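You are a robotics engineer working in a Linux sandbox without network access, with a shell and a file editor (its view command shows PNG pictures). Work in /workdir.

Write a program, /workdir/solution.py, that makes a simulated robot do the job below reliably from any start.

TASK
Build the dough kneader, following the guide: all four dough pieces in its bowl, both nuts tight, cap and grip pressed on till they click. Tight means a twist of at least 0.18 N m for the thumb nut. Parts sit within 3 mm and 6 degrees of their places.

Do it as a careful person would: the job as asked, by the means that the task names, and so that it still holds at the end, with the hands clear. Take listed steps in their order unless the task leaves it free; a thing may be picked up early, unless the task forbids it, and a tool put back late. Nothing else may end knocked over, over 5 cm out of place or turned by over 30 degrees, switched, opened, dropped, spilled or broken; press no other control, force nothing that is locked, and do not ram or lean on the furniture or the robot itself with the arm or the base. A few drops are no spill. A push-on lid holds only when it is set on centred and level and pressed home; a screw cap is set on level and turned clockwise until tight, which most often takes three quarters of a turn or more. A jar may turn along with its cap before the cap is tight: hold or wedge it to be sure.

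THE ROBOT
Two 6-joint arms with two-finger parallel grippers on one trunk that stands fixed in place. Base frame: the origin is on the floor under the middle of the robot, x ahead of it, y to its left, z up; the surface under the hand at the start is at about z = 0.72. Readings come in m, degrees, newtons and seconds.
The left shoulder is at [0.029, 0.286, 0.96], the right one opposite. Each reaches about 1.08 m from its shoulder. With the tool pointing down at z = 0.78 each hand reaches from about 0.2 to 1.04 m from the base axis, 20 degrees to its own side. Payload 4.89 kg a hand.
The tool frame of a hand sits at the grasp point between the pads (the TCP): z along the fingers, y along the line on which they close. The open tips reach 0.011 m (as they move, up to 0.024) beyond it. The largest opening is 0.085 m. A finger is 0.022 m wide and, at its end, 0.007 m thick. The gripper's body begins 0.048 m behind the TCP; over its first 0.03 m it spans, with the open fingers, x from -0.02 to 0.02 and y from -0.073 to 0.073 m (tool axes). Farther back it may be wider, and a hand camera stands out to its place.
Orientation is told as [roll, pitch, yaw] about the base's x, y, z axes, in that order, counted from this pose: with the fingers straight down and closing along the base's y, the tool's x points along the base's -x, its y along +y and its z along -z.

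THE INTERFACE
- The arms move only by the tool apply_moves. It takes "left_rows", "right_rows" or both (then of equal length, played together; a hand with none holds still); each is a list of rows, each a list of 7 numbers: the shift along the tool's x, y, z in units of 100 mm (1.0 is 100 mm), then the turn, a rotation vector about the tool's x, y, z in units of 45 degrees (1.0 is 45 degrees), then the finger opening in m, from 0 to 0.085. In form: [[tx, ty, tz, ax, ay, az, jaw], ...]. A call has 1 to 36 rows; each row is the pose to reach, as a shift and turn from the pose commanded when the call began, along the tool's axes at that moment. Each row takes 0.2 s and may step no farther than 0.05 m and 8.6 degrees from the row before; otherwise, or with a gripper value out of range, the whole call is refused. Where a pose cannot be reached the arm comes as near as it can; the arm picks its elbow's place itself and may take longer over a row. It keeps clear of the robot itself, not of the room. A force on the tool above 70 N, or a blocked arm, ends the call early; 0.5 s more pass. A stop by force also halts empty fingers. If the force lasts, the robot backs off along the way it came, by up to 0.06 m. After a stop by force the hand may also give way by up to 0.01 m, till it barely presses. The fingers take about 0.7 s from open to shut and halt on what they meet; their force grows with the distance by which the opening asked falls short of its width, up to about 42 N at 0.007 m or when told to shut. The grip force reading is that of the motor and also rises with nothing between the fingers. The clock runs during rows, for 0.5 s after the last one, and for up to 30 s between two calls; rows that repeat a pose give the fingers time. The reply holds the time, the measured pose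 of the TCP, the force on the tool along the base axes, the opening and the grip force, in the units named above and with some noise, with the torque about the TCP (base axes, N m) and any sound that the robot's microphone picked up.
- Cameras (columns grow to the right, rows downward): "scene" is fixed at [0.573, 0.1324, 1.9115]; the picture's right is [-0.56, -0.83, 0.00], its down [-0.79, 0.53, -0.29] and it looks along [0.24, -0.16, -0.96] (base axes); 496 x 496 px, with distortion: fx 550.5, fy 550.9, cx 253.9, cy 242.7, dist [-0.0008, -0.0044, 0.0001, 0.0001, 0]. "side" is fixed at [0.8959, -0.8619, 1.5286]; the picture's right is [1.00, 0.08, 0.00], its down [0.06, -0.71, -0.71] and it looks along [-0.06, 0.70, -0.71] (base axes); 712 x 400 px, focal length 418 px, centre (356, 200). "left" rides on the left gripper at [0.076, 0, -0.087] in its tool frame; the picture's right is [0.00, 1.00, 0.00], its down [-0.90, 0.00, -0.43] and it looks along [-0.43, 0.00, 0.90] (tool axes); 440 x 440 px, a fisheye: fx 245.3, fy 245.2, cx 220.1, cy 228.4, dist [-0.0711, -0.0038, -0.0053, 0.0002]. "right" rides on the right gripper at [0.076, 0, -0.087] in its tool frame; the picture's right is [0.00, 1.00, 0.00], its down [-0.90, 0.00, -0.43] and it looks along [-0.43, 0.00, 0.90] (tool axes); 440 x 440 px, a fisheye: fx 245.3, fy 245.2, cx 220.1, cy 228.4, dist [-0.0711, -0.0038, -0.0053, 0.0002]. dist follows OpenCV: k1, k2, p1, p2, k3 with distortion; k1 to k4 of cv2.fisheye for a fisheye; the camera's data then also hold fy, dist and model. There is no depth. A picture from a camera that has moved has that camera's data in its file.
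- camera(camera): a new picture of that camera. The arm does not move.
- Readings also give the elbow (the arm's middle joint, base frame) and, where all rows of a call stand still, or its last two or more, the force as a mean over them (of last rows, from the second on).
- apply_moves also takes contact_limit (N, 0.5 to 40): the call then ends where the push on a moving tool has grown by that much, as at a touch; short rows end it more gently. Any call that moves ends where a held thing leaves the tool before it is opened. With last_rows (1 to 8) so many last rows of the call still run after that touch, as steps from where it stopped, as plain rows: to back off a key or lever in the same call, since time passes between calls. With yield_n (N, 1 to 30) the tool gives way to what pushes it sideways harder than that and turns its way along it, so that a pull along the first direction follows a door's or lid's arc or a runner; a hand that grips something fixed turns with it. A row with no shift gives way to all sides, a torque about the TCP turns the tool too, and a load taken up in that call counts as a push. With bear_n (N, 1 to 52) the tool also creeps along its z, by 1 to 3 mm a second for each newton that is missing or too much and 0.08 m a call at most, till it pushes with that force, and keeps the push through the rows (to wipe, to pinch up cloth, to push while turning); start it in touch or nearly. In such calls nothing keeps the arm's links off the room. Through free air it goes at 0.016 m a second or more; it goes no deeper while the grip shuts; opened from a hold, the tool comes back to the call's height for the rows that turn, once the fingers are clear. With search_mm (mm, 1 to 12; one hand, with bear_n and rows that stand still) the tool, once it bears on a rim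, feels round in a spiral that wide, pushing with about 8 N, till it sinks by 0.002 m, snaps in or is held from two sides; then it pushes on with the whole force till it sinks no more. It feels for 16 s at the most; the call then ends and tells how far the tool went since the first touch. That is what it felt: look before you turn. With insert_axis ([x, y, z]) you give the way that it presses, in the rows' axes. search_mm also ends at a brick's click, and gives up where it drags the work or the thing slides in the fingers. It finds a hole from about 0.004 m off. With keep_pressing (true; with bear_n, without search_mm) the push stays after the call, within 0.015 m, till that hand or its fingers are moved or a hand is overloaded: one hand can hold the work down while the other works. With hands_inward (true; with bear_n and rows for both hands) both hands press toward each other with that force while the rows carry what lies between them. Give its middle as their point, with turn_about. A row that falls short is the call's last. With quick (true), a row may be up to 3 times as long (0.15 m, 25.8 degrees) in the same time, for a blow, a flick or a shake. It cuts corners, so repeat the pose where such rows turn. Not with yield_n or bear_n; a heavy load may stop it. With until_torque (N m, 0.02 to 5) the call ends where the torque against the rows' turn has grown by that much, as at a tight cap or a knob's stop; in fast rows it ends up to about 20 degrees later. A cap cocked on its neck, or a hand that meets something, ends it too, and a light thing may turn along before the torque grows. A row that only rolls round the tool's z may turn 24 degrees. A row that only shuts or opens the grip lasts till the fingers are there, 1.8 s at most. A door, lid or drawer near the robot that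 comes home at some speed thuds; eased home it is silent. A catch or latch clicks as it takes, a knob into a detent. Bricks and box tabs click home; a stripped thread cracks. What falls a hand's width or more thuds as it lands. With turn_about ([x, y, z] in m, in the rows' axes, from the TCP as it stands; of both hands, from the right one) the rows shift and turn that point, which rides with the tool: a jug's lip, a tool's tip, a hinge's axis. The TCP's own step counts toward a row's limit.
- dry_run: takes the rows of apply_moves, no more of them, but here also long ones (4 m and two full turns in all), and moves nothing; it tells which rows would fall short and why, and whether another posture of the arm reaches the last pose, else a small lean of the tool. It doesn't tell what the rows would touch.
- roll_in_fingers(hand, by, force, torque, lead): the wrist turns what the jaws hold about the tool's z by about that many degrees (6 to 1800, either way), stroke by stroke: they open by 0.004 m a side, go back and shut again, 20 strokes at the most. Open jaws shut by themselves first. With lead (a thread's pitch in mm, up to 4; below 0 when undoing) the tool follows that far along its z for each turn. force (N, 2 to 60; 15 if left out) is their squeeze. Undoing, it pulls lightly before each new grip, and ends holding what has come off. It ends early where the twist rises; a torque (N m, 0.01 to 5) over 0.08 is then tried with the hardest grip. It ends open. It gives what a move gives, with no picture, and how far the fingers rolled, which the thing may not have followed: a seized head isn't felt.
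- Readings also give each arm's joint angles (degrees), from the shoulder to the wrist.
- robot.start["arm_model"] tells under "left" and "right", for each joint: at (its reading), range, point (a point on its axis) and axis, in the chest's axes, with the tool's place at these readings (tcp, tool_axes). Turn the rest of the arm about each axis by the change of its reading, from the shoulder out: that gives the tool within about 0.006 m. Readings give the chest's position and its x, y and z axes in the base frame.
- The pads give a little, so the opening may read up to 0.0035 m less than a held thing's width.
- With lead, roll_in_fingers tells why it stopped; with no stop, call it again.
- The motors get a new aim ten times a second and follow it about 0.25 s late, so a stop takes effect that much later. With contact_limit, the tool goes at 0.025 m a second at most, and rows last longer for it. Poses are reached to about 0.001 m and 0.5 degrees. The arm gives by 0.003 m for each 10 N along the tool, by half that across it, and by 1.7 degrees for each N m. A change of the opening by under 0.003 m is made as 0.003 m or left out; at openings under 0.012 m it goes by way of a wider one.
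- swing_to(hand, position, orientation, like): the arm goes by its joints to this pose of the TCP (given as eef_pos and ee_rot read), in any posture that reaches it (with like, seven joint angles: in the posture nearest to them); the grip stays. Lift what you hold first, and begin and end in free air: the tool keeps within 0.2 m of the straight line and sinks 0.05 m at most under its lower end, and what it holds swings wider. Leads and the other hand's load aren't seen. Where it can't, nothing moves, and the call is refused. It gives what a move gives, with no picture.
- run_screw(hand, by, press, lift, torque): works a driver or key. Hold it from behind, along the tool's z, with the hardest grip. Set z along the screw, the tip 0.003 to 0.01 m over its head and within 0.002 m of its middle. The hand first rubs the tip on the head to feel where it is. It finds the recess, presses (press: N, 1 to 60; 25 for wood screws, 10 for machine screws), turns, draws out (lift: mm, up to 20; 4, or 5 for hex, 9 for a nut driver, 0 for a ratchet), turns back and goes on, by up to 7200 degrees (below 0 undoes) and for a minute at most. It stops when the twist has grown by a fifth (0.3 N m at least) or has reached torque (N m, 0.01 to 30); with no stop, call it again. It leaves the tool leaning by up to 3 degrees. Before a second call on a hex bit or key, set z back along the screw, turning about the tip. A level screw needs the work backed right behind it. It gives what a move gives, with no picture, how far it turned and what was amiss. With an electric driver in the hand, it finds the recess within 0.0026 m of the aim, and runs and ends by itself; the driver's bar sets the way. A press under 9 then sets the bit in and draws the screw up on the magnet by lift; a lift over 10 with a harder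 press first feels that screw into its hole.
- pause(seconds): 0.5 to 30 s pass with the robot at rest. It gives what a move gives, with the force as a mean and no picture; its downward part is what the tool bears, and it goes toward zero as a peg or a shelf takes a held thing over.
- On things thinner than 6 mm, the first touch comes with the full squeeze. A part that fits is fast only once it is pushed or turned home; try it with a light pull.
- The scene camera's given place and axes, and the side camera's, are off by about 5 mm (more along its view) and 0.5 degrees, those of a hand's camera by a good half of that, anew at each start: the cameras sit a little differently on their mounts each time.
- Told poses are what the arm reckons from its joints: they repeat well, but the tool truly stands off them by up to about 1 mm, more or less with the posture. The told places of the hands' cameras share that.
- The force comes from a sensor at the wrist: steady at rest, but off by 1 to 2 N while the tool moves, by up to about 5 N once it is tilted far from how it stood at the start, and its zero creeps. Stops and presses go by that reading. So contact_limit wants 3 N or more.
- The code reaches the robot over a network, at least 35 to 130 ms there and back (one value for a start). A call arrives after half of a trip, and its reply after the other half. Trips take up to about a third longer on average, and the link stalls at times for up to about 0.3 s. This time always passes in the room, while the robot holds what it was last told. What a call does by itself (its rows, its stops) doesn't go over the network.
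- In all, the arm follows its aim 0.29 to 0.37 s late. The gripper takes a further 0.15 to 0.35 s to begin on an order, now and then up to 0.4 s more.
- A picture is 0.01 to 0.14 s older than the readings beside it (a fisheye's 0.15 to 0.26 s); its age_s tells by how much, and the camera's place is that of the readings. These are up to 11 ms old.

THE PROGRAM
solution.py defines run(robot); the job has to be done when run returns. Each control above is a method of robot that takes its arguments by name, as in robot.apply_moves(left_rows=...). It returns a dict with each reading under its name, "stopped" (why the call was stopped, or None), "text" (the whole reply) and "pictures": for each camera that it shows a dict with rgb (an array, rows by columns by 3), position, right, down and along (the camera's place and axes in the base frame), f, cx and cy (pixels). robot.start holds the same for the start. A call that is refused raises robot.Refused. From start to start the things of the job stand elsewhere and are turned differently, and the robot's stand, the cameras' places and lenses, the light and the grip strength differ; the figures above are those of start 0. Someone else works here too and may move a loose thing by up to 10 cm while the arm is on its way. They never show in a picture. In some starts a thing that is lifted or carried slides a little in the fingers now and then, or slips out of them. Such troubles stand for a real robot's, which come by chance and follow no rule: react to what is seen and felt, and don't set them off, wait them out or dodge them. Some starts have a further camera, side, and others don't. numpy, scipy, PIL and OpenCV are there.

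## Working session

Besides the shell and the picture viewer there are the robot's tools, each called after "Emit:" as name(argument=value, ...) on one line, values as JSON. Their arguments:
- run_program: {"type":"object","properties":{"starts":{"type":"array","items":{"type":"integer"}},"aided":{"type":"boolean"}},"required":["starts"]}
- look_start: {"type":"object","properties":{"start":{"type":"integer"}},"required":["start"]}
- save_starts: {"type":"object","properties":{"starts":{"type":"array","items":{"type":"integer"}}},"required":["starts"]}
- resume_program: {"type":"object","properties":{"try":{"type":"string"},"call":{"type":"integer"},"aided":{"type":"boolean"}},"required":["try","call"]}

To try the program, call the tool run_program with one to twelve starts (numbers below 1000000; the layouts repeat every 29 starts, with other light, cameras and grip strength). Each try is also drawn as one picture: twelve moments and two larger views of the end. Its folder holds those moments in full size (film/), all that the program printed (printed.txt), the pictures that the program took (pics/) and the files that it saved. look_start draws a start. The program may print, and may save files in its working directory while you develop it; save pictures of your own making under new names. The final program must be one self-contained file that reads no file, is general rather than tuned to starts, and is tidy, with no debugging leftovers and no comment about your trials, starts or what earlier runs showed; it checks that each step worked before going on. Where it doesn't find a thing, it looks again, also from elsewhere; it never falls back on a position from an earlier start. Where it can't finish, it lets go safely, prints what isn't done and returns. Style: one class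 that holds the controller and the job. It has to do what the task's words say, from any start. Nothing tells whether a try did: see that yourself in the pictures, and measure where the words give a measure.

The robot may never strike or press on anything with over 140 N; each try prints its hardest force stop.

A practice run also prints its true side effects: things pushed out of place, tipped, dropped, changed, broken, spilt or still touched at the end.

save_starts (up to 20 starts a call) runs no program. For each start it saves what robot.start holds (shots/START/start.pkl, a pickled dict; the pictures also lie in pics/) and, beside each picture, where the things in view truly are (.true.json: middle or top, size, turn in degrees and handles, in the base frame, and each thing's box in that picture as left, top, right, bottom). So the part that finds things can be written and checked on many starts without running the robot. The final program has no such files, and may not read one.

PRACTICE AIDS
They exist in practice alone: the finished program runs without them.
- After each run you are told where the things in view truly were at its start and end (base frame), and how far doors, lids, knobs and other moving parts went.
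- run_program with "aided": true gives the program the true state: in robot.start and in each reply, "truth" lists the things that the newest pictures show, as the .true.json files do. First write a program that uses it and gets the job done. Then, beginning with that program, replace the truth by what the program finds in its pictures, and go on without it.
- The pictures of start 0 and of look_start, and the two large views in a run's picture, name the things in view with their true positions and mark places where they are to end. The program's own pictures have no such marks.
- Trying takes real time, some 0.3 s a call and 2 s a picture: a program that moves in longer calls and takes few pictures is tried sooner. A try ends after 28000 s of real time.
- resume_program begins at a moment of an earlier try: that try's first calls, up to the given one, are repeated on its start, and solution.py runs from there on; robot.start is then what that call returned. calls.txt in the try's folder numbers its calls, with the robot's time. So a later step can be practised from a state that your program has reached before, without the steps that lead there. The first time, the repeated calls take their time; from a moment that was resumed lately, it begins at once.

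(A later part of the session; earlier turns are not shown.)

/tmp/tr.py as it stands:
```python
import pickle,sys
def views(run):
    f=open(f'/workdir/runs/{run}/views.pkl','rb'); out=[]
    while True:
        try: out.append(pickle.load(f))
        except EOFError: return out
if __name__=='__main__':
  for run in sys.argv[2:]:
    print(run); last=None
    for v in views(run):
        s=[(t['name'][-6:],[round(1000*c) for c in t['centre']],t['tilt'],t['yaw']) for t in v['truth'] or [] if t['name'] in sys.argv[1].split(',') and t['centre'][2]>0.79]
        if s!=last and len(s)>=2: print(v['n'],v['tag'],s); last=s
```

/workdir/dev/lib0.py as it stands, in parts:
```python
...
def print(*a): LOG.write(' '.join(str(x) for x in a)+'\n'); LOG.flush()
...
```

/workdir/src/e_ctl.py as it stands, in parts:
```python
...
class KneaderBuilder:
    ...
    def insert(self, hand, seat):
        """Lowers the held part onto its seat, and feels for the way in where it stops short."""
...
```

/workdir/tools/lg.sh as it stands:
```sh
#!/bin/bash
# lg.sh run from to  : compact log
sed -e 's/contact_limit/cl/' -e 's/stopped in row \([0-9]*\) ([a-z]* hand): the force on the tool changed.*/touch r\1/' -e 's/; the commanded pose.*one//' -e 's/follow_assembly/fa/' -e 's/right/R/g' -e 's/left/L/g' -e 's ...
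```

```bash
cd /workdir && sort -s -k1,1 runs/022_start68/log.txt | cut -c1-130
```

```text
move16 50.4/0.2(2.0) | 36.1/1.0(3.9) 36.1/1.3 36.1/1.7 36.1/1.6 36.1/1.6 36.1/1.3(1.1)
move16 50.1/0.1(2.1) | 35.3/1.9(3.9) 35.3/2.2 35.3/2.7 35.3/1.9 35.3/2.9 35.3/1.8(1.2)
move16 50.1/0.0(1.9) | 36.4/1.5!9(2.2) 36.4/1.2 36.4/1.3 36.4/0.6 36.4/0.7 36.4/1.3(1.2)
move16 50.1/0.1(2.0) | 34.7/2.6(3.9) 35.3/2.5 35.3/1.4 35.3/2.1 35.3/1.9 35.3/2.3(1.1)
move16 50.1/0.1(1.9) | 34.7/1.7(4.0) 35.3/2.2 35.3/2.5 35.3/1.5 35.3/1.7 35.3/2.5(1.1)
move16 50.7/0.1(1.9) | 36.1/0.1(4.0) 36.1/1.4 36.1/1.0 36.1/1.3 36.1/1.2 36.1/1.0(1.1)
move16 50.1/0.1(2.2) | 38.9/0.0!9(2.0) 36.4/0.8 36.4/1.0 36.4/0.7 36.4/1.4 36.4/0.6(1.2)
move16 50.1/0.1(1.9) | 35.3/1.9(4.0) 35.3/2.6 35.3/1.6 35.3/2.1 35.3/1.9 35.3/1.8(1.1)
move16 50.7/0.0(1.9) | 36.1/0.7!7(1.7) 36.1/0.6 36.1/0.3 36.1/0.9 36.1/0.6 36.1/0.8(1.1)
move16 49.6/0.0(2.0) | 36.1/0.3(3.9) 36.1/1.2 36.1/1.3 36.1/1.0 36.1/1.0 36.1/1.3(1.1)
move16 50.1/0.0(1.9) | 34.7/2.6(3.9) 34.7/2.2 34.7/2.1 34.7/2.2 34.7/2.3 34.7/2.1(1.1)
move16 49.6/0.0(1.9) | 36.4/0.7!10(2.4) 36.1/1.0 36.1/0.8 36.1/0.3 36.1/0.2 36.1/1.2(1.1)
move16 50.4/0.0(1.9) | 35.6/1.3(3.9) 35.6/1.6 35.6/1.2 35.6/1.3 35.6/1.1 35.6/1.3(1.2)
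move16 50.1/0.0(2.0) | 36.4/0.5!8(1.9) 36.4/0.8 36.4/1.2 36.4/1.2 36.4/1.1 36.4/0.7(1.1)
move2 50.4/0.0(1.7) | 36.4/2.4(1.8) 36.4/2.8 36.4/2.6 36.4/2.0 36.4/2.1 36.4/2.4(1.1)
move2 50.1/0.1(1.9) | 35.3/2.1(1.1) 35.3/2.0 35.3/1.7 35.3/1.9 35.3/1.6 35.3/2.1(1.1)
move2 50.7/0.0(1.9) | 36.1/1.4(1.8) 36.4/1.0 36.4/1.5 36.4/1.4 36.4/1.2 36.4/1.2(1.1)
move2 50.1/0.1(1.9) | 35.3/1.8(1.8) 35.3/2.3 35.3/2.1 35.3/2.2 35.3/2.4 35.3/2.2(1.1)
move2 50.4/0.0(1.9) | 35.6/1.1(1.8) 36.1/1.5 36.1/1.5 36.1/1.7 36.1/1.3 36.1/1.0(1.1)
move2 50.1/0.1(1.9) | 36.4/0.0!2(2.1) 36.4/0.1 36.4/0.6 36.4/0.7 36.4/0.5 36.4/0.9(1.1)
move2 50.4/0.0(1.9) | 35.6/1.1(1.8) 36.1/1.2 36.1/1.1 36.1/1.8 36.1/1.2 36.1/1.2(1.1)
move2 50.4/0.1(1.9) | 35.6/1.1(1.8) 35.6/1.5 35.6/1.9 35.6/1.7 35.6/1.9 35.6/1.2(1.1)
move2 50.1/0.0(1.9) | 34.7/1.5(1.8) 35.3/1.7 35.3/1.8 35.3/2.2 35.3/1.9 35.3/1.4(1.1)
move2 50.4/0.1(2.0) | 36.1/1.3(1.7) 36.1/0.8 36.1/1.3 36.1/1.3 36.1/0.8 36.1/1.4(1.2)
move2 50.1/0.1(2.1) | 34.7/2.1(1.8) 34.7/1.6 34.7/1.7 34.7/1.1 34.7/2.1 34.7/1.7(1.1)
move2 50.4/0.0(1.9) | 36.1/1.1(1.8) 36.1/1.1 36.1/0.5 36.1/1.0 36.1/1.2 36.1/1.2(1.1)
move2 50.4/0.0(2.0) | 36.1/0.6(1.7) 36.1/0.9 36.1/1.3 36.1/1.1 36.1/1.4 36.1/0.9(1.2)
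move2 50.4/0.1(1.9) | 35.6/1.0(1.8) 36.1/1.6 36.1/1.0 36.1/1.5 36.1/1.1 36.1/1.4(1.1)
move8 50.1/0.1(1.9) | 36.4/1.0!8(2.2) 36.4/1.1 36.4/1.6 36.4/1.1 36.4/1.3 36.4/1.2(1.1)
move8 50.1/0.0(2.0) | 35.3/1.9(2.3) 35.3/1.8 35.3/2.1 35.3/2.1 35.3/2.2 35.3/2.1(1.2)
move8 50.1/0.0(2.3) | 35.3/2.0(2.4) 35.3/1.6 35.3/1.6 35.3/2.4 35.3/2.0 35.3/2.4(1.1)
move8 49.6/0.1(1.9) | 36.1/0.6!8(2.2) 36.4/0.8 36.4/1.1 36.4/1.1 36.4/0.8 36.4/0.4(1.1)
move8 50.7/0.1(1.9) | 36.1/0.6(2.4) 36.1/0.8 36.1/0.9 36.1/1.1 36.1/1.3 36.1/0.9(1.1)
move8 50.4/0.0(2.0) | 36.1/1.5(2.3) 36.1/0.7 36.1/1.3 36.1/1.1 36.1/1.5 36.1/1.0(1.1)
move8 50.7/0.0(1.9) | 36.1/0.9(2.4) 36.1/1.4 36.1/1.4 36.1/0.8 36.1/1.0 36.1/1.1(1.1)
move8 50.4/0.0(1.9) | 36.1/1.0(2.4) 36.1/0.7 36.1/1.3 36.1/0.7 36.1/1.1 36.1/1.1(1.1)
move8 49.6/0.0(2.0) | 45.6/0.1!8(1.9) 33.6/4.1 36.4/3.2 36.1/1.0 36.1/1.2 36.1/1.1(1.2)
move8 50.1/0.1(1.9) | 34.7/2.1(2.3) 34.7/1.7 34.7/2.4 34.7/2.2 34.7/2.2 34.7/2.4(1.1)
move8 49.6/0.0(2.0) | 36.4/0.6!8(2.4) 36.4/0.6 36.4/0.3 36.4/1.1 36.4/0.6 36.4/1.0(1.1)
move8 50.1/0.0(1.9) | 34.7/2.0(2.4) 34.7/1.8 34.7/1.4 34.7/2.2 34.7/2.3 34.7/1.6(1.1)
move8 50.1/0.1(1.9) | 36.4/0.5!8(1.9) 36.4/1.3 36.4/1.1 36.4/0.8 36.4/0.6 36.4/1.1(1.2)
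move8 50.7/0.0(2.0) | 36.1/1.0(2.3) 36.1/1.2 36.1/0.6 36.1/1.1 36.1/0.8 36.1/0.7(1.1)
ramp 49.6/0.0(2.0) | 36.4/1.6(2.3) 36.4/2.1 36.4/1.4 36.4/1.9 36.4/1.1 36.4/1.7(1.1)
ramp 49.6/0.1(1.9) | 37.2/4.6!8(2.8) 34.4/2.6 34.7/2.7 34.4/2.1 34.7/2.4 34.7/2.3(1.1)
ramp 50.1/0.0(1.9) | 36.4/0.5!8(2.9) 36.4/1.2 36.4/1.4 36.4/1.1 36.4/0.7 36.4/0.8(1.1)
ramp 49.6/0.0(2.0) | 36.1/1.2(2.3) 36.1/0.6 36.1/1.2 36.1/1.2 36.1/1.0 36.1/1.2(1.1)
ramp 49.6/0.1(1.9) | 36.4/0.4!8(3.0) 36.4/0.7 36.4/0.7 36.4/0.9 36.4/1.0 36.4/0.6(1.1)
ramp 50.1/0.0(2.0) | 35.6/1.6(2.3) 35.6/1.3 35.6/1.5 35.6/1.4 35.6/1.6 35.6/1.5(1.1)
ramp 50.1/0.0(1.9) | 35.6/0.7(2.3) 35.6/1.5 35.6/1.3 35.6/1.2 35.6/1.4 35.6/1.6(1.2)
ramp 49.6/0.1(1.9) | 36.4/0.6!8(3.0) 36.1/0.8 36.1/1.2 36.1/0.7 36.1/0.7 36.1/0.5(1.1)
ramp 50.1/0.0(1.9) | 36.1/1.1(2.4) 36.1/1.6 36.1/0.9 36.1/0.8 36.1/1.0 36.1/1.7(1.1)
ramp 50.1/0.0(2.0) | 34.7/2.3(2.3) 35.3/1.5 35.3/2.2 35.3/1.9 35.3/2.3 35.3/2.3(1.1)
ramp 49.6/0.1(1.9) | 36.1/0.4(2.4) 36.1/1.3 36.1/1.3 36.1/1.1 36.1/1.1 36.1/1.0(1.1)
ramp 50.1/0.0(1.9) | 34.7/2.2(2.4) 35.3/2.1 35.3/2.2 35.3/2.1 35.3/1.5 35.3/1.6(1.1)
ramp 50.4/0.0(1.9) | 36.1/1.1(2.3) 36.1/1.0 36.1/0.8 36.1/0.9 36.1/0.9 36.1/0.7(1.2)
ramp 50.1/0.1(1.9) | 35.6/0.8(2.3) 35.6/2.1 35.6/1.3 35.6/1.5 35.6/1.4 35.6/1.7(1.2)
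rampstill 50.1/0.1(1.9) | 32.5/23.0(1.8) 36.4/0.7 36.4/1.0 36.4/0.5 36.4/1.0 36.4/1.4!1(0.6)
rampstill 50.1/0.2(1.9) | 35.3/1.9(1.8) 35.3/1.8 35.3/1.5 35.3/2.4 35.3/2.4 35.3/2.1(1.1)
rampstill 50.1/0.0(2.0) | 35.3/2.6(1.7) 35.3/1.5 35.3/1.6 35.3/1.4 35.3/1.9 35.3/2.5(1.1)
rampstill 49.6/0.0(2.0) | 36.1/1.2(1.7) 36.1/0.8 36.1/0.8 36.1/1.3 36.1/1.5 36.1/0.9(1.1)
rampstill 50.1/0.1(1.9) | 35.3/2.1(1.8) 35.3/1.7 35.3/1.8 35.3/1.5 35.3/1.9 35.3/1.4(1.1)
rampstill 50.4/0.0(2.0) | 36.1/1.1(1.7) 36.1/0.7 36.1/1.1 36.1/1.1 36.1/1.2 36.1/1.4(1.1)
rampstill 50.4/0.0(1.9) | 36.1/0.8(1.7) 36.1/1.1 36.1/1.2 36.1/1.0 36.1/0.8 36.1/0.9(1.2)
rampstill 50.1/0.0(2.0) | 34.7/2.4(1.7) 35.3/2.3 35.3/1.8 35.3/1.6 35.3/1.6 35.3/1.6(1.1)
rampstill 50.1/0.1(1.9) | 43.1/1.1!3(2.5) 36.1/1.1 36.1/1.2 36.1/0.9 36.1/1.0 36.1/0.7(1.1)
rampstill 49.6/0.0(2.0) | 36.1/0.8(1.5) 36.1/0.8 36.1/0.9 36.1/0.3 36.1/1.4 36.1/0.9(1.1)
rampstill 50.1/0.3(2.1) | 34.4/19.5(1.6) 36.4/0.9 36.4/1.1 36.4/0.5 36.4/1.0 36.4/1.0!1(0.6)
rampstill 49.6/0.0(1.7) | 36.1/1.0(1.8) 36.1/1.5 36.1/0.9 36.1/1.3 36.1/0.7 36.1/0.8(1.1)
rampstill 50.1/0.1(2.1) | 33.9/23.2(1.7) 36.4/0.9 36.4/0.8 36.4/0.6 36.4/0.8 36.4/0.9!1(0.6)
rampstill 50.4/0.0(1.9) | 36.1/1.4(1.7) 36.1/1.1 36.1/1.1 36.1/0.9 36.1/1.3 36.1/1.4(1.1)
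still1 50.1/0.1(2.1) | 35.6/2.9(1.8) 36.1/2.5 36.1/3.1 36.1/2.5 36.1/2.3 36.1/2.4(1.1)
still1 50.4/0.0(1.9) | 36.4/0.8(1.3) 36.4/1.2 36.4/1.2 36.4/0.5 36.4/1.6 36.4/0.9(1.2)
still1 50.4/0.1(1.9) | 36.1/0.9(1.3) 36.1/0.9 36.1/1.8 36.1/1.3 36.1/1.1 36.1/1.0(1.1)
still1 49.6/0.1(1.9) | 36.1/1.0(1.5) 36.1/1.3 36.1/1.0 36.1/1.3 36.1/0.9 36.1/1.2(1.2)
still1 50.1/0.1(1.9) | 36.4/0.6!1(2.0) 36.4/0.7 36.4/0.4 36.4/0.6 36.4/1.2 36.4/1.4(1.2)
still1 49.6/0.1(2.2) | 45.1/1.0(1.9) 36.1/1.1 36.1/1.1 36.1/1.0 36.1/0.6 36.1/1.1!1(0.6)
still1 50.1/0.0(2.0) | 36.4/0.1!1(1.9) 36.4/0.5 36.4/0.4 36.4/0.3 36.4/0.8 36.4/0.3(1.1)
still1 50.1/0.1(1.9) | 36.4/0.7!1(1.9) 36.4/0.7 36.4/0.7 36.4/0.6 36.4/1.1 36.4/0.5(1.2)
still1 49.6/0.2(1.9) | 36.1/0.8!1(2.2) 36.1/0.6 36.1/1.0 36.1/1.1 36.1/1.2 36.1/0.2(1.1)
still1 50.1/0.1(2.2) | 35.6/0.8(1.7) 35.6/1.2 35.6/2.0 35.6/1.3 35.6/0.9 35.6/1.1(1.1)
still1 49.6/0.0(2.0) | 36.4/0.5!1(2.3) 36.4/0.8 36.4/1.3 36.4/0.6 36.4/1.1 36.4/0.5(1.1)
still1 50.1/0.1(1.9) | 35.6/0.8(1.3) 35.6/1.8 35.6/0.9 35.6/1.4 35.6/1.4 35.6/1.7(1.2)
still1 50.1/0.1(2.0) | 35.6/1.2(1.3) 35.6/1.6 35.6/1.1 35.6/1.6 35.6/1.2 35.6/1.1(1.1)
still1 49.6/0.0(2.2) | 36.4/0.7(1.9) 36.4/1.2 36.4/0.3 36.4/1.5 36.4/0.5 36.4/0.5!1(0.6)
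still4 50.4/0.1(1.5) | 36.4/2.3(2.2) 36.4/2.1 36.4/2.3 36.4/2.0 36.4/2.4 36.4/2.9(1.1)
still4 50.4/0.0(1.9) | 36.1/1.6(1.9) 36.1/1.0 36.1/1.4 36.1/1.6 36.1/1.4 36.1/1.1(1.2)
still4 50.1/0.1(1.9) | 36.4/0.6!4(2.0) 36.4/0.7 36.4/0.9 36.4/1.2 36.4/1.8 36.4/0.9(1.1)
still4 49.6/0.0(2.0) | 36.7/4.0!4(1.9) 36.1/1.6 36.1/1.4 36.1/1.3 36.1/1.2 36.1/0.9(1.2)
still4 50.1/0.1(2.0) | 36.1/0.2!4(2.1) 36.4/1.3 36.4/0.8 36.4/0.5 36.4/0.4 36.4/0.7(1.1)
still4 49.6/0.0(2.0) | 45.6/0.0!4(1.8) 36.1/1.4 36.1/1.1 36.1/1.3 36.1/0.4 36.1/1.2(1.1)
still4 49.6/0.0(2.1) | 36.1/0.7(2.0) 36.1/0.9 36.1/1.4 36.1/0.6 36.1/0.9 36.1/0.6(1.1)
still4 49.6/0.0(1.9) | 36.4/0.7!4(2.3) 36.4/1.0 36.4/1.0 36.4/0.5 36.4/0.6 36.4/1.0(1.1)
still4 49.6/0.0(2.0) | 36.1/0.6!4(2.2) 36.1/0.8 36.1/0.6 36.1/1.3 36.1/0.6 36.1/0.8(1.2)
still4 50.1/0.1(1.9) | 36.4/0.0!4(2.2) 36.4/0.5 36.4/0.8 36.4/0.6 36.4/0.8 36.4/0.7(1.1)
still4 50.1/0.0(2.0) | 34.7/2.1(2.1) 34.7/1.7 34.7/1.9 34.7/1.7 34.7/1.8 34.7/1.9(1.1)
still4 50.1/0.1(2.0) | 36.4/0.7!4(2.2) 36.4/0.9 36.4/0.9 36.4/0.8 36.4/1.5 36.4/0.8(1.2)
still4 50.1/0.1(1.9) | 36.4/0.3!4(2.0) 36.4/0.8 36.4/1.2 36.4/0.9 36.4/1.2 36.4/0.5(1.1)
still4 50.1/0.1(1.9) | 35.3/2.1(2.2) 35.3/1.8 35.3/1.7 35.3/2.0 35.3/2.2 35.3/2.0(1.1)
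```

```bash
cd /workdir && for r in 021_start66 021_start68; do echo "-- $r"; tools/lg.sh $r "" "" | awk '/> pick.*dough/{d=1} /> pick/&&!/dough/{d=0} d&&/> set_down/{on=1} /^==/{on=0} on&&/#|TRUTH/&&!/camera/{print}' | cut -c1-150; done
```

```text
-- 021_start66
   # 148 354s L=21 cl=5 [793.5 -70.4 836.2] [-0.1, -0.1, -44.9] F [0.1, -0.8, 0.2] w 35.9 f 2.6  
   # 149 356s L=7 cl=4 [793.3 -70.4 819.5] [0.3, -0.3, -44.9] F [-0.3, 0.4, -0.1] w 35.9 f 2.1  
   # 150 358s L=5 cl=3 [793.7 -71.6 816.6] [-0.1, -0.1, -44.9] F [0.2, -0.9, -0.5] w 35.9 f 2.2  
   # 151 360s L=4 [793.7 -71.7 816.7] [-0.1, -0.1, -44.9] F [-0.2, -1.3, 0.0] w 50.3 f 0.1  
   # 152 362s L=6 [793.7 -70.8 851.5] [-0.1, -0.1, -44.9] F [-0.5, -0.5, -0.7] w 50.3 f 0.0  
   # 180 419s L=21 cl=5 [792.2 -126.5 838.4] [-7.4, -6.7, 31.2] F [0.3, -0.7, -0.6] w 34.0 f 1.6  
   # 181 421s L=7 cl=4 [791.8 -126.5 822.2] [-7.5, -7.2, 31.2] F [0.3, -0.8, 0.1] w 34.0 f 1.6  
   # 182 422s L=5 cl=3 [792.0 -126.5 819.0] [-7.4, -6.7, 30.8] F [0.2, -0.3, -0.1] w 34.0 f 1.7  
   # 183 424s L=4 [792.0 -126.6 819.0] [-7.4, -6.7, 30.8] F [0.3, -0.3, 0.2] w 49.6 f 0.1  
   # 184 426s L=6 [786.2 -125.1 853.1] [-7.4, -6.7, 30.8] F [0.3, -0.3, -0.3] w 50.0 f 0.1  
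   # 208 480s L=22 cl=5 [849.8 -67.7 841.5] [-7.3, 6.8, 59.4] F [-0.3, -0.3, 0.8] w 35.9 f 2.4  
   # 209 482s L=7 cl=4 [849.8 -68.9 825.9] [-6.8, 6.9, 59.5] F [0.4, -0.7, 0.1] w 35.9 f 2.6  
   # 210 484s L=6 cl=3 [849.7 -68.8 820.7] [-6.8, 6.9, 59.5] F [0.0, -0.1, 0.6] w 35.9 f 1.9  
   # 211 485s L=4 [849.4 -67.9 820.7] [-6.8, 6.9, 59.5] F [0.5, 0.1, 0.7] w 50.3 f 0.1  
   # 212 488s L=7 [848.0 -62.7 855.9] [-6.8, 6.9, 59.5] F [1.2, 0.0, 0.0] w 50.3 f 0.1  
   # 249 562s R=21 cl=5 [849.0 -128.6 834.7] [0.5, -0.1, -45.6] F [-0.5, -0.2, 0.2] w 32.9 f 1.8  
   # 250 564s R=7 cl=4 [848.5 -130.0 819.3] [0.2, -0.5, -45.6] F [0.0, 0.1, 0.3] w 32.9 f 1.8  
   # 251 566s R=6 cl=3 [848.0 -128.3 814.7] [0.2, -0.5, -45.1] F [-0.4, -0.4, 0.0] w 32.9 f 1.7  
   # 252 568s R=4 [848.0 -128.3 814.7] [0.2, -0.5, -45.1] F [-0.2, -0.1, 0.7] w 50.3 f 0.0  
   # 253 570s R=6 [847.9 -128.1 849.5] [0.2, -0.5, -45.1] F [-0.1, -0.2, 0.1] w 50.3 f 0.1  
-- 021_start68
   # 126 311s R=22 cl=5 [585.2 -544.6 836.2] [-0.3, -0.1, -0.3] F [0.8, 0.5, -0.3] w 34.7 f 2.7  
   # 127 313s R=7 cl=4 [584.6 -544.0 820.3] [-0.2, 0.7, -0.3] F [0.6, 0.5, -0.3] w 34.7 f 2.2  
   # 128 315s R=5 cl=3 [584.6 -544.0 815.7] [0.2, 0.3, 0.2] F [1.2, -0.1, -0.2] w 34.7 f 2.6  
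   # 129 317s R=4 [584.5 -543.9 815.8] [-0.2, 0.0, 0.2] F [0.7, 0.2, 0.3] w 50.1 f 0.1  
   # 130 319s R=6 [584.2 -543.8 851.1] [-0.2, 0.0, 0.2] F [0.7, 0.1, -0.2] w 50.1 f 0.1  
   # 154 368s R=22 cl=5 [505.6 -543.9 837.7] [0.1, 0.5, 0.8] F [0.5, -0.2, -0.5] w 36.1 f 2.8  
   # 155 370s R=7 cl=4 [505.9 -544.2 820.9] [-0.3, 0.2, 0.3] F [0.6, 0.1, -0.4] w 36.1 f 2.0  
   # 156 372s R=5 cl=3 [505.1 -544.9 817.5] [0.3, 0.1, 0.3] F [1.3, 0.2, 0.1] w 36.1 f 1.9  
   # 157 374s R=4 [505.1 -545.0 817.5] [0.4, 0.1, 0.3] F [0.8, 0.2, -0.1] w 49.6 f 0.0  
   # 158 376s R=6 [505.0 -545.0 851.1] [0.4, 0.1, 0.3] F [0.8, -0.1, 0.1] w 49.6 f 0.1  
   # 182 429s R=22 cl=5 [544.8 -504.6 836.5] [-0.1, -0.2, -104.4] F [0.8, 0.5, 0.5] w 36.1 f 1.8  
   # 183 431s R=7 cl=4 [544.3 -504.6 820.5] [0.3, -0.5, -104.4] F [0.3, 0.2, 0.4] w 36.1 f 2.0  
   # 184 433s R=5 cl=3 [544.2 -504.4 817.2] [-0.1, -0.2, -103.9] F [0.4, -0.1, 0.1] w 36.1 f 2.3  
   # 185 435s R=4 [544.3 -504.4 817.2] [-0.4, -0.6, -103.9] F [0.6, 0.2, 0.4] w 49.6 f 0.1  
   # 186 437s R=7 [544.2 -503.7 852.1] [-0.4, -0.6, -103.9] F [0.5, -0.2, 0.1] w 49.6 f 0.0  
   # 212 490s R=21 cl=5 [545.5 -585.1 837.2] [-0.2, -0.3, -89.1] F [0.8, -0.2, 0.6] w 33.9 f 2.1  
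   # 213 492s R=7 cl=4 [545.1 -584.6 821.2] [0.2, 0.1, -89.6] F [0.7, 0.3, 0.5] w 33.9 f 1.2  
   # 214 494s R=6 cl=3 [544.8 -584.6 817.3] [-0.2, -0.2, -89.1] F [0.5, -0.1, 0.6] w 33.9 f 1.8  
   # 215 496s R=4 [544.8 -584.6 817.3] [-0.2, -0.2, -89.1] F [0.4, 0.0, 0.7] w 49.6 f 0.2  
   # 216 498s R=6 [545.1 -584.3 852.4] [-0.2, -0.3, -89.1] F [0.7, -0.2, 0.6] w 49.6 f 0.1  
```

```bash
cd /workdir && cat > solution.py <<'E'
def run(robot):
    robot.pause(seconds=0.5)
E
```

```text
(no output)
```

Emit:
resume_program(try="021_start68", call=123)

```text
start 68: the program ran to its end; ended at 303 s after 1 calls; force stops 0; side effects: kn lump2 is still touched; picture: runs/023_start68/film.png
truly, at the start (base frame, m): kneader base middle [0.546, -0.546, 0.798], turned -135.0 degrees; kneader bowl middle [0.769, -0.408, 0.769], turned -135.0 degrees; dough paddle middle [0.454, -0.772, 0.797], turned -135.0 degrees; dough piece middle [0.606, -0.158, 0.736], turned 151.0 degrees; dough piece middle [0.676, -0.264, 0.745], turned -92.0 degrees; dough piece middle [0.552, -0.22, 0.736], turned -48.0 degrees; dough piece middle [0.532, -0.308, 0.74], turned 83.0 degrees; cross bar middle [0.341, -0.751, 0.735], turned -135.0 degrees; brass bush middle [0.235, -0.653, 0.739], turned -72.0 degrees; crank arm middle [0.35, -0.491, 0.744], turned 66.0 degrees; thumb nut middle [0.387, -0.878, 0.738], turned -35.0 degrees; thumb nut middle [0.332, -0.954, 0.738], turned -55.0 degrees; red cap middle [0.154, -0.752, 0.736], turned -94.0 degrees; wooden grip middle [0.876, -0.298, 0.741], turned -132.0 degrees; orange t-shirt middle [0.14, -0.982, 0.752], its own corners (two of the hem, then the upper outer ends) [[0.08, -0.929, 0.721], [0.137, -0.974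, 0.721], [0.105, -1.086, 0.721], [0.155, -0.889, 0.721]], the middle of its top edge [0.183, -1.057, 0.725], 21% lying open; napkin middle [0.813, 0.019, 0.72], its own corners [[0.815, 0.21, 0.721], [0.628, 0.029, 0.721], [0.809, -0.162, 0.721], [0.996, 0.019, 0.722]], 100% lying open
truly, at the end (base frame, m): kneader base middle [0.546, -0.546, 0.798], turned -135.0 degrees; kneader bowl middle [0.546, -0.545, 0.789], turned -152.0 degrees; dough paddle middle [0.546, -0.545, 0.821], turned -135.0 degrees; dough piece middle [0.606, -0.158, 0.736], turned 151.0 degrees; dough piece middle [0.676, -0.264, 0.745], turned -92.0 degrees; dough piece middle [0.552, -0.22, 0.751], turned -48.0 degrees; dough piece middle [0.532, -0.308, 0.74], turned 83.0 degrees; cross bar middle [0.341, -0.751, 0.735], turned -135.0 degrees; brass bush middle [0.235, -0.653, 0.739], turned -72.0 degrees; crank arm middle [0.35, -0.491, 0.744], turned 66.0 degrees; thumb nut middle [0.387, -0.878, 0.738], turned -35.0 degrees; thumb nut middle [0.332, -0.954, 0.738], turned -55.0 degrees; red cap middle [0.154, -0.752, 0.736], turned -94.0 degrees; wooden grip middle [0.871, -0.294, 0.741], turned 149.0 degrees; grey work board middle [0.546, -0.546, 0.724], turned -135.0 degrees; napkin middle [0.813, 0.019, 0.72], its own corners [[0.815, 0.21, 0.721], [0.628, 0.029, 0.721], [0.809, -0.162, 0.721], [0.996, 0.019, 0.722]], 100% lying open
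```

Emit:
resume_program(try="021_start68", call=223)

```text
start 68: the program ran to its end; ended at 506 s after 1 calls; force stops 0; side effects: none; picture: runs/024_start68/film.png
truly, at the start (base frame, m): kneader base middle [0.546, -0.546, 0.798], turned -135.0 degrees; kneader bowl middle [0.769, -0.408, 0.769], turned -135.0 degrees; dough paddle middle [0.454, -0.772, 0.797], turned -135.0 degrees; dough piece middle [0.606, -0.158, 0.736], turned 151.0 degrees; dough piece middle [0.676, -0.264, 0.745], turned -92.0 degrees; dough piece middle [0.552, -0.22, 0.736], turned -48.0 degrees; dough piece middle [0.532, -0.308, 0.74], turned 83.0 degrees; cross bar middle [0.341, -0.751, 0.735], turned -135.0 degrees; brass bush middle [0.235, -0.653, 0.739], turned -72.0 degrees; crank arm middle [0.35, -0.491, 0.744], turned 66.0 degrees; thumb nut middle [0.387, -0.878, 0.738], turned -35.0 degrees; thumb nut middle [0.332, -0.954, 0.738], turned -55.0 degrees; red cap middle [0.154, -0.752, 0.736], turned -94.0 degrees; wooden grip middle [0.876, -0.298, 0.741], turned -132.0 degrees; orange t-shirt middle [0.14, -0.982, 0.752], its own corners (two of the hem, then the upper outer ends) [[0.08, -0.929, 0.721], [0.137, -0.974, 0.721], [0.105, -1.086, 0.721], [0.155, -0.889, 0.721]], the middle of its top edge [0.183, -1.057, 0.725], 21% lying open; napkin middle [0.813, 0.019, 0.72], its own corners [[0.815, 0.21, 0.721], [0.628, 0.029, 0.721], [0.809, -0.162, 0.721], [0.996, 0.019, 0.722]], 100% lying open
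truly, at the end (base frame, m): kneader base middle [0.546, -0.546, 0.798], turned -135.0 degrees; kneader bowl middle [0.546, -0.545, 0.789], turned -152.0 degrees; dough paddle middle [0.546, -0.545, 0.821], turned -135.0 degrees; dough piece middle [0.606, -0.158, 0.736], turned 151.0 degrees; dough piece middle [0.676, -0.264, 0.745], turned -92.0 degrees; dough piece middle [0.549, -0.213, 0.736], turned -56.0 degrees; dough piece middle [0.532, -0.308, 0.74], turned 83.0 degrees; cross bar middle [0.341, -0.751, 0.735], turned -135.0 degrees; brass bush middle [0.235, -0.653, 0.739], turned -72.0 degrees; crank arm middle [0.35, -0.491, 0.744], turned 66.0 degrees; thumb nut middle [0.387, -0.878, 0.738], turned -35.0 degrees; thumb nut middle [0.332, -0.954, 0.738], turned -55.0 degrees; red cap middle [0.154, -0.752, 0.736], turned -94.0 degrees; wooden grip middle [0.871, -0.294, 0.741], turned 149.0 degrees; grey work board middle [0.546, -0.546, 0.724], turned -135.0 degrees
```

```bash
cd /workdir && for r in 021_start66 021_start68; do echo "-- $r"; tools/lg.sh $r "== advance bar" "" | grep -E "^==|TRUTH moved (dough|paddle|bowl)|SETBACK|heard|in_place" | cut -c1-140; done; python - <<'E'
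import sys; sys.path.insert(0,'/tmp')
from tr import views
import numpy as np
for run in ('021_start66','021_start68'):
    last=None
    for v in views(run):
        T=v['truth']; b=[t for t in T if t['name']=='kneader base']
        if not b: continue
        c=np.array(b[0]['centre'])
        s=[(t['name'][6:9],[round(1000*x) for x in np.array(t['centre'])-c],t['tilt'],t['yaw']) for t in T if t['name'] in('dough piece','dough paddle') and np.linalg.norm(np.array(t['centre'])-c)<0.08]
        if len(s)==5 and s!=last: print(v['n'],s); last=s
E
```

```text
-- 021_start66
== advance bar call 260 t 585 cpu 75 pics 83
== advance bar call 282 t 635 cpu 76 pics 88
  in_place bar True [0.6 1.5 1.6] fast False
== advance nut call 288 t 647 cpu 77 pics 91
== advance nut call 313 t 874 cpu 81 pics 96
  in_place nut True [0.9 0.6 1.7] fast True
== advance nut call 319 t 886 cpu 83 pics 99
== advance nut call 340 t 928 cpu 85 pics 104
== advance nut call 366 t 1154 cpu 88 pics 109
  in_place nut True [0.3 0.5 0.7] fast True
== advance bush call 374 t 1173 cpu 89 pics 112
== advance bush call 402 t 1244 cpu 97 pics 120
  in_place bush True [0.6 0.6 1.2] fast False
== advance crank call 408 t 1255 cpu 98 pics 123
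== advance crank call 428 t 1297 cpu 104 pics 128
== advance crank call 463 t 1372 cpu 110 pics 140
  in_place crank True [1.  2.5 7.2] fast False
== advance cap call 469 t 1384 cpu 111 pics 143
   # 490 1433s R=12 bear_n=26 [819.8 -103.5 905.8] [-0.4, -8.2, 60.3] F [-2.4, 1.9, 24.4] w 21.7 f 42.0  heard: snap
== advance cap call 493 t 1439 cpu 114 pics 148
  in_place cap True [0.8 0.4 2.1] fast True
== advance grip call 499 t 1451 cpu 115 pics 151
== advance grip call 522 t 1501 cpu 119 pics 156
== advance grip call 546 t 1554 cpu 121 pics 161
== advance grip call 567 t 1599 cpu 122 pics 166
  in_place grip True [0.9 1.2 3. ] fast False
   # 583 1642s R=12 bear_n=16 [814.2 -162.8 944.1] [-0.8, -0.2, 14.7] F [-2.8, -5.0, 16.5] w 0.0 f 31.8  heard: snap
== advance grip call 590 t 1660 cpu 124 pics 169
  in_place grip True [0.7 0.3 2.8] fast True
-- 021_start68
== advance bar call 223 t 513 cpu 70 pics 71
  SETBACK the part slipped out of the fingers
== advance bar call 237 t 542 cpu 71 pics 75
== advance bar call 266 t 607 cpu 77 pics 84
  in_place bar True [0.9 0.  0.5] fast False
== advance nut call 272 t 619 cpu 79 pics 87
== advance nut call 296 t 839 cpu 82 pics 92
  in_place nut True [ 0.4 -0.   1.4] fast True
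== advance nut call 302 t 852 cpu 84 pics 95
== advance nut call 326 t 1069 cpu 86 pics 100
  in_place nut True [0.6 0.2 1.5] fast True
== advance bush call 332 t 1080 cpu 87 pics 103
== advance bush call 353 t 1134 cpu 92 pics 108
  in_place bush True [0.4 0.4 1.9] fast False
== advance crank call 359 t 1146 cpu 94 pics 111
== advance crank call 379 t 1191 cpu 100 pics 116
== advance crank call 416 t 1277 cpu 106 pics 128
  in_place crank False [1.  3.  6.1] fast False
== advance crank call 436 t 1314 cpu 108 pics 133
  in_place crank True [1.5 2.6 6.9] fast False
== advance cap call 442 t 1325 cpu 109 pics 136
   # 463 1374s R=12 bear_n=26 [542.4 -546.8 908.4] [-0.3, -8.3, 30.1] F [1.8, 2.5, 24.8] w 22.1 f 37.8  heard: snap
== advance cap call 466 t 1379 cpu 112 pics 141
  in_place cap True [0.9 0.1 1.6] fast True
== advance grip call 472 t 1391 cpu 113 pics 144
== advance grip call 491 t 1427 cpu 116 pics 149
== advance grip call 528 t 1511 cpu 123 pics 161
== advance grip call 549 t 1557 cpu 124 pics 166
  in_place grip True [ 0.7 -0.2  3.1] fast False
   # 566 1604s R=12 bear_n=16 [502.3 -592.7 943.8] [-0.2, 0.2, -45.2] F [-1.6, 0.3, 16.5] w 0.0 f 27.8  heard: snap
== advance grip call 574 t 1627 cpu 126 pics 169
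  in_place grip True [ 0.9 -1.1  2.4] fast True
255 [('pad', [-1, 1, 23], 0, -93.0), ('pie', [-29, 28, -29], 0, -178.0), ('pie', [24, 28, -29], 0, -76.0), ('pie', [-27, -24, -29], 0, 131.0), ('pie', [30, -27, -29], 0, 46.0)]
404 [('pad', [-1, 0, 23], 0, -93.0), ('pie', [-29, 28, -29], 0, -178.0), ('pie', [24, 28, -29], 0, -76.0), ('pie', [-27, -24, -29], 0, 131.0), ('pie', [30, -27, -29], 0, 46.0)]
465 [('pad', [-1, 0, 23], 1, -94.0), ('pie', [-29, 28, -29], 0, -178.0), ('pie', [24, 28, -29], 0, -76.0), ('pie', [-27, -24, -29], 0, 131.0), ('pie', [30, -27, -29], 0, 46.0)]
495 [('pad', [-1, 0, 23], 1, -95.0), ('pie', [-29, 28, -29], 0, -178.0), ('pie', [24, 28, -29], 0, -76.0), ('pie', [-27, -24, -29], 0, 131.0), ('pie', [30, -27, -29], 0, 46.0)]
592 [('pad', [0, 0, 23], 1, -95.0), ('pie', [-29, 28, -29], 0, -178.0), ('pie', [25, 28, -29], 0, -76.0), ('pie', [-27, -24, -29], 0, 131.0), ('pie', [30, -27, -29], 0, 46.0)]
218 [('pad', [0, 0, 23], 0, -128.0), ('pie', [3, 41, -29], 0, 30.0), ('pie', [1, -40, -29], 0, 172.0), ('pie', [40, 3, -29], 0, -64.0), ('pie', [-36, -5, -29], 0, 83.0)]
298 [('pad', [0, 0, 23], 0, -129.0), ('pie', [3, 41, -29], 0, 30.0), ('pie', [1, -40, -29], 0, 172.0), ('pie', [40, 3, -29], 0, -64.0), ('pie', [-36, -5, -29], 0, 83.0)]
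328 [('pad', [0, 1, 23], 0, -128.0), ('pie', [3, 42, -29], 0, 30.0), ('pie', [0, -40, -29], 0, 172.0), ('pie', [40, 3, -29], 0, -64.0), ('pie', [-36, -5, -29], 0, 83.0)]
355 [('pad', [-1, 1, 23], 1, -128.0), ('pie', [3, 42, -29], 0, 30.0), ('pie', [0, -40, -29], 0, 172.0), ('pie', [40, 3, -29], 0, -64.0), ('pie', [-36, -5, -29], 0, 83.0)]
418 [('pad', [-1, 0, 23], 1, -128.0), ('pie', [3, 42, -29], 0, 30.0), ('pie', [0, -40, -29], 0, 172.0), ('pie', [40, 3, -29], 0, -64.0), ('pie', [-36, -5, -29], 0, 83.0)]
431 [('pad', [-1, 1, 23], 1, -128.0), ('pie', [3, 42, -29], 0, 30.0), ('pie', [0, -40, -29], 0, 172.0), ('pie', [40, 3, -29], 0, -64.0), ('pie', [-36, -5, -29], 0, 83.0)]
438 [('pad', [-2, 0, 23], 2, -130.0), ('pie', [3, 42, -29], 0, 30.0), ('pie', [0, -40, -29], 0, 172.0), ('pie', [40, 3, -29], 0, -64.0), ('pie', [-36, -5, -29], 0, 83.0)]
468 [('pad', [-1, 1, 23], 1, -130.0), ('pie', [3, 42, -29], 0, 30.0), ('pie', [0, -40, -29], 0, 172.0), ('pie', [40, 3, -29], 0, -64.0), ('pie', [-36, -5, -29], 0, 83.0)]
551 [('pad', [-1, 0, 23], 2, -130.0), ('pie', [3, 42, -29], 0, 30.0), ('pie', [0, -40, -29], 0, 172.0), ('pie', [40, 3, -29], 0, -64.0), ('pie', [-36, -5, -29], 0, 83.0)]
576 [('pad', [-1, 0, 23], 1, -130.0), ('pie', [3, 42, -29], 0, 30.0), ('pie', [0, -40, -29], 0, 172.0), ('pie', [39, 3, -29], 0, -64.0), ('pie', [-36, -5, -29], 0, 83.0)]
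```

```bash
cd /workdir && cat > solution.py <<'E'
def run(robot):
    h = 'right'
    f = open('log.txt', 'w')
    def show(r): return f"{r[h+'_gripper_width']*1000:.1f}/{r[h+'_finger_force']}" + ('!' if r['stopped'] else '')
    def go(w, n): return show(robot.apply_moves(right_rows=[[0, 0, 0, 0, 0, 0, w / 1000]] * n))
    for k in range(9):
        for start in (40, 41.5, 43, 44.5, 46, 48, 50, 53, 56, 62):
            for W in (35.5, 34.7):
                f.write(f'{start} {W} {go(start, 2)} {go(W, 6)}\n'); f.flush()
    go(50, 4)
E
```

```text
(no output)
```

Emit:
resume_program(try="021_start68", call=117)

```text
start 68: the program ran to its end; ended at 980 s after 361 calls; force stops 0; side effects: none; picture: runs/025_start68/film.png
truly, at the start (base frame, m): kneader base middle [0.546, -0.546, 0.798], turned -135.0 degrees; kneader bowl middle [0.769, -0.408, 0.769], turned -135.0 degrees; dough paddle middle [0.454, -0.772, 0.797], turned -135.0 degrees; dough piece middle [0.606, -0.158, 0.736], turned 151.0 degrees; dough piece middle [0.676, -0.264, 0.745], turned -92.0 degrees; dough piece middle [0.552, -0.22, 0.736], turned -48.0 degrees; dough piece middle [0.532, -0.308, 0.74], turned 83.0 degrees; cross bar middle [0.341, -0.751, 0.735], turned -135.0 degrees; brass bush middle [0.235, -0.653, 0.739], turned -72.0 degrees; crank arm middle [0.35, -0.491, 0.744], turned 66.0 degrees; thumb nut middle [0.387, -0.878, 0.738], turned -35.0 degrees; thumb nut middle [0.332, -0.954, 0.738], turned -55.0 degrees; red cap middle [0.154, -0.752, 0.736], turned -94.0 degrees; wooden grip middle [0.876, -0.298, 0.741], turned -132.0 degrees; orange t-shirt middle [0.14, -0.982, 0.752], its own corners (two of the hem, then the upper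 outer ends) [[0.08, -0.929, 0.721], [0.137, -0.974, 0.721], [0.105, -1.086, 0.721], [0.155, -0.889, 0.721]], the middle of its top edge [0.183, -1.057, 0.725], 21% lying open; napkin middle [0.813, 0.019, 0.72], its own corners [[0.815, 0.21, 0.721], [0.628, 0.029, 0.721], [0.809, -0.162, 0.721], [0.996, 0.019, 0.722]], 100% lying open
truly, at the end (base frame, m): kneader base middle [0.546, -0.546, 0.798], turned -135.0 degrees; kneader bowl middle [0.546, -0.545, 0.789], turned -152.0 degrees; dough paddle middle [0.546, -0.545, 0.821], turned -135.0 degrees; dough piece middle [0.606, -0.158, 0.736], turned 151.0 degrees; dough piece middle [0.676, -0.264, 0.745], turned -92.0 degrees; dough piece middle [0.548, -0.22, 0.736], turned -50.0 degrees; dough piece middle [0.532, -0.308, 0.74], turned 83.0 degrees; cross bar middle [0.341, -0.751, 0.735], turned -135.0 degrees; brass bush middle [0.235, -0.653, 0.739], turned -72.0 degrees; crank arm middle [0.35, -0.491, 0.744], turned 66.0 degrees; thumb nut middle [0.387, -0.878, 0.738], turned -35.0 degrees; thumb nut middle [0.332, -0.954, 0.738], turned -55.0 degrees; red cap middle [0.154, -0.752, 0.736], turned -94.0 degrees; wooden grip middle [0.871, -0.294, 0.741], turned 149.0 degrees; grey work board middle [0.546, -0.546, 0.724], turned -135.0 degrees; napkin middle [0.813, 0.019, 0.72], its own corners [[0.815, 0.21, 0.721], [0.628, 0.029, 0.721], [0.809, -0.162, 0.721], [0.996, 0.019, 0.722]], 100% lying open
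```

```bash
cd /workdir && python - <<'E'
import collections
D=collections.defaultdict(list)
for l in open('runs/025_start68/log.txt'):
    s,w,a,b=l.split(); D[(float(w),float(s))].append(a.split('/')[0]+'>'+b)
for k in sorted(D): print(k,' '.join(D[k]))
E
```

```text
(34.7, 40.0) 40.0>36.1/2.4! 39.5>35.6/1.3 40.3>35.3/1.2 40.0>35.3/1.1 40.3>35.3/1.0 40.3>35.3/1.2 39.5>35.3/1.1 40.0>42.8/1.7! 40.0>34.4/2.2
(34.7, 41.5) 42.0>36.1/2.3 42.0>40.0/1.2! 42.0>35.3/0.9! 41.7>35.3/1.7 42.0>44.8/0.0! 42.0>35.3/1.2! 42.0>35.6/0.2! 42.0>35.3/1.0! 41.2>34.4/2.0
(34.7, 43.0) 42.8>35.3/1.3! 42.8>35.6/0.8! 42.8>44.8/0.1! 43.1>34.4/2.1 42.8>35.6/0.6! 42.8>35.3/1.0 43.7>35.3/1.2 42.8>35.3/0.9 42.8>35.6/0.2!
(34.7, 44.5) 45.1>34.4/2.5 44.5>35.3/1.1 44.8>35.3/1.1 44.8>44.8/0.0! 44.8>35.3/1.0 44.5>35.3/1.4 44.8>35.3/1.3 44.5>35.3/1.3 44.8>35.3/1.6
(34.7, 46.0) 45.9>34.7/2.4 45.9>35.3/0.5! 45.9>36.1/0.1! 45.9>35.6/2.2! 45.9>34.4/1.9 45.9>34.4/2.1 46.5>35.3/1.2 45.9>35.3/1.5! 45.9>35.6/0.6!
(34.7, 48.0) 48.4>35.3/2.5 47.9>34.4/1.8 48.4>35.3/1.7 47.6>35.3/1.0 47.9>35.3/1.6! 47.9>39.2/2.0! 47.9>34.4/1.6 47.9>33.9/2.2 48.4>35.3/1.7
(34.7, 50.0) 50.1>36.4/0.1! 50.1>35.3/1.2! 50.1>34.4/1.6 50.1>34.4/1.8 50.1>34.4/1.8 50.1>34.4/2.2 50.1>29.7/15.1! 50.1>34.4/2.1 50.1>35.6/0.7!
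(34.7, 53.0) 53.5>35.3/1.6 53.5>35.3/1.4 53.2>34.4/2.5 52.9>35.6/1.1! 53.2>34.7/1.8 52.9>36.1/0.1! 52.9>35.3/1.1 53.5>35.3/0.9 52.9>35.3/1.1
(34.7, 56.0) 56.0>39.5/1.6! 56.0>34.4/1.7 56.0>35.3/1.3 56.8>35.3/1.6 56.0>35.6/0.8! 56.3>35.3/0.9 56.0>36.4/0.1! 56.0>34.4/2.2 56.0>35.3/0.7!
(34.7, 62.0) 61.9>35.6/0.0! 61.9>35.3/0.8 62.4>35.3/1.5 61.9>34.4/1.0 61.9>35.3/0.7 61.9>35.6/0.3! 62.4>35.3/1.3 61.9>36.1/0.3! 61.9>34.4/2.3
(35.5, 40.0) 40.3>36.4/2.3 40.3>36.1/0.9 40.0>35.6/1.3 40.0>36.1/0.6! 40.3>35.6/0.7 40.0>35.6/0.7 40.3>36.1/1.2 40.0>35.6/0.0! 39.5>36.1/0.1!
(35.5, 41.5) 41.2>36.4/2.0 42.0>36.1/0.6! 42.0>36.1/0.2! 41.2>35.6/1.1 42.0>36.1/0.7! 42.0>36.1/0.4! 42.0>37.5/0.0! 42.0>35.6/0.0! 42.0>36.1/0.1!
(35.5, 43.0) 43.1>36.4/2.0 43.1>36.1/0.2! 42.8>35.6/0.9! 42.8>36.1/0.0! 42.8>36.1/0.5! 43.1>36.1/0.2! 43.1>35.6/0.8 42.8>36.1/0.1! 43.1>36.1/0.0!
(35.5, 44.5) 44.8>36.4/0.2! 44.5>35.6/1.0 44.5>36.1/1.1 44.8>35.6/0.4! 44.5>35.6/1.1 45.1>35.6/0.9 44.8>36.1/0.5! 45.1>35.6/0.8 44.5>36.1/1.1
(35.5, 46.0) 45.9>36.4/0.6! 45.9>36.1/0.0! 45.9>36.1/0.0! 45.9>35.6/0.3! 45.9>34.4/2.1 45.9>36.1/0.2! 45.9>35.6/1.4 45.9>36.1/0.2! 45.9>35.6/0.0!
(35.5, 48.0) 47.9>36.1/1.4 47.9>34.4/2.5 48.4>35.6/0.9 48.4>36.1/0.8 47.9>36.1/0.5! 47.9>36.1/0.4! 47.9>36.1/0.7 47.6>36.1/0.0! 48.4>35.6/0.7
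(35.5, 50.0) 50.1>36.1/0.2! 50.1>36.1/0.4! 50.1>34.4/1.7 50.1>36.1/0.0! 50.1>34.4/1.7 50.1>34.4/1.5 50.1>36.1/0.2! 50.1>36.1/0.3 50.1>36.1/0.8
(35.5, 53.0) 53.2>36.1/0.9 53.2>35.6/0.9 52.9>36.1/0.3! 52.9>35.6/0.0! 53.2>36.1/0.1! 53.2>36.1/0.0! 53.5>36.1/0.9 53.2>35.6/0.7 53.5>36.1/0.6
(35.5, 56.0) 56.0>36.1/0.8! 56.0>34.4/2.6 56.0>35.6/0.1! 56.3>35.6/0.3 56.8>36.1/1.1 56.3>35.6/0.6 56.0>36.1/0.4! 56.0>36.1/0.1! 56.0>36.1/0.3!
(35.5, 62.0) 61.6>36.1/0.5 61.9>36.1/0.4! 61.9>35.6/0.7 61.9>36.1/0.1! 62.7>36.1/0.4 61.9>34.4/1.7 62.4>35.6/0.4 61.9>35.6/0.2! 61.9>36.1/0.0
```

```bash
cd /workdir && cat > solution.py <<'E'
def run(robot):
    h = 'right'
    def show(r): return f"{r[h+'_gripper_width']*1000:.1f}/{r[h+'_finger_force']}" + ('!' if r['stopped'] else '')
    def go(w, n): return show(robot.apply_moves(right_rows=[[0, 0, 0, 0, 0, 0, w / 1000]] * n))
    for k in range(6):
        print(go(50, 2), go(32.5, 6), show(robot.pause(seconds=2)), show(robot.pause(seconds=1)))
    go(50, 4)
E
```

```text
(no output)
```

Emit:
resume_program(try="021_start68", call=117)

```text
start 68: the program ran to its end; ended at 343 s after 25 calls; force stops 0; side effects: kn lump2 broken; picture: runs/026_start68/film.png
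truly, at the start (base frame, m): kneader base middle [0.546, -0.546, 0.798], turned -135.0 degrees; kneader bowl middle [0.769, -0.408, 0.769], turned -135.0 degrees; dough paddle middle [0.454, -0.772, 0.797], turned -135.0 degrees; dough piece middle [0.606, -0.158, 0.736], turned 151.0 degrees; dough piece middle [0.676, -0.264, 0.745], turned -92.0 degrees; dough piece middle [0.552, -0.22, 0.736], turned -48.0 degrees; dough piece middle [0.532, -0.308, 0.74], turned 83.0 degrees; cross bar middle [0.341, -0.751, 0.735], turned -135.0 degrees; brass bush middle [0.235, -0.653, 0.739], turned -72.0 degrees; crank arm middle [0.35, -0.491, 0.744], turned 66.0 degrees; thumb nut middle [0.387, -0.878, 0.738], turned -35.0 degrees; thumb nut middle [0.332, -0.954, 0.738], turned -55.0 degrees; red cap middle [0.154, -0.752, 0.736], turned -94.0 degrees; wooden grip middle [0.876, -0.298, 0.741], turned -132.0 degrees; orange t-shirt middle [0.14, -0.982, 0.752], its own corners (two of the hem, then the upper outer ends) [[0.08, -0.929, 0.721], [0.137, -0.974, 0.721], [0.105, -1.086, 0.721], [0.155, -0.889, 0.721]], the middle of its top edge [0.183, -1.057, 0.725], 21% lying open; napkin middle [0.813, 0.019, 0.72], its own corners [[0.815, 0.21, 0.721], [0.628, 0.029, 0.721], [0.809, -0.162, 0.721], [0.996, 0.019, 0.722]], 100% lying open
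truly, at the end (base frame, m): kneader base middle [0.546, -0.546, 0.798], turned -135.0 degrees; kneader bowl middle [0.546, -0.545, 0.789], turned -152.0 degrees; dough paddle middle [0.546, -0.545, 0.821], turned -135.0 degrees; dough piece middle [0.606, -0.158, 0.736], turned 151.0 degrees; dough piece middle [0.676, -0.264, 0.745], turned -92.0 degrees; dough piece middle [0.552, -0.22, 0.736], turned -48.0 degrees; dough piece middle [0.532, -0.308, 0.74], turned 83.0 degrees; cross bar middle [0.341, -0.751, 0.735], turned -135.0 degrees; brass bush middle [0.235, -0.653, 0.739], turned -72.0 degrees; crank arm middle [0.35, -0.491, 0.744], turned 66.0 degrees; thumb nut middle [0.387, -0.878, 0.738], turned -35.0 degrees; thumb nut middle [0.332, -0.954, 0.738], turned -55.0 degrees; red cap middle [0.154, -0.752, 0.736], turned -94.0 degrees; wooden grip middle [0.871, -0.294, 0.741], turned 149.0 degrees; grey work board middle [0.546, -0.546, 0.724], turned -135.0 degrees; napkin middle [0.813, 0.019, 0.72], its own corners [[0.815, 0.21, 0.721], [0.628, 0.029, 0.721], [0.809, -0.162, 0.721], [0.996, 0.019, 0.722]], 100% lying open
50.4/0.1 34.4/4.4 34.4/4.7 34.4/5.0
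50.4/0.0 34.4/4.2 34.4/4.6 34.4/4.5
50.1/0.0 36.4/10.9! 33.6/2.2 33.6/2.1
50.1/0.1 32.8/2.9 32.8/3.0 32.8/2.7
50.4/0.0 33.3/2.1 33.3/2.3 33.3/2.1
50.1/0.2 32.8/2.8 32.8/2.5 32.8/3.0
```

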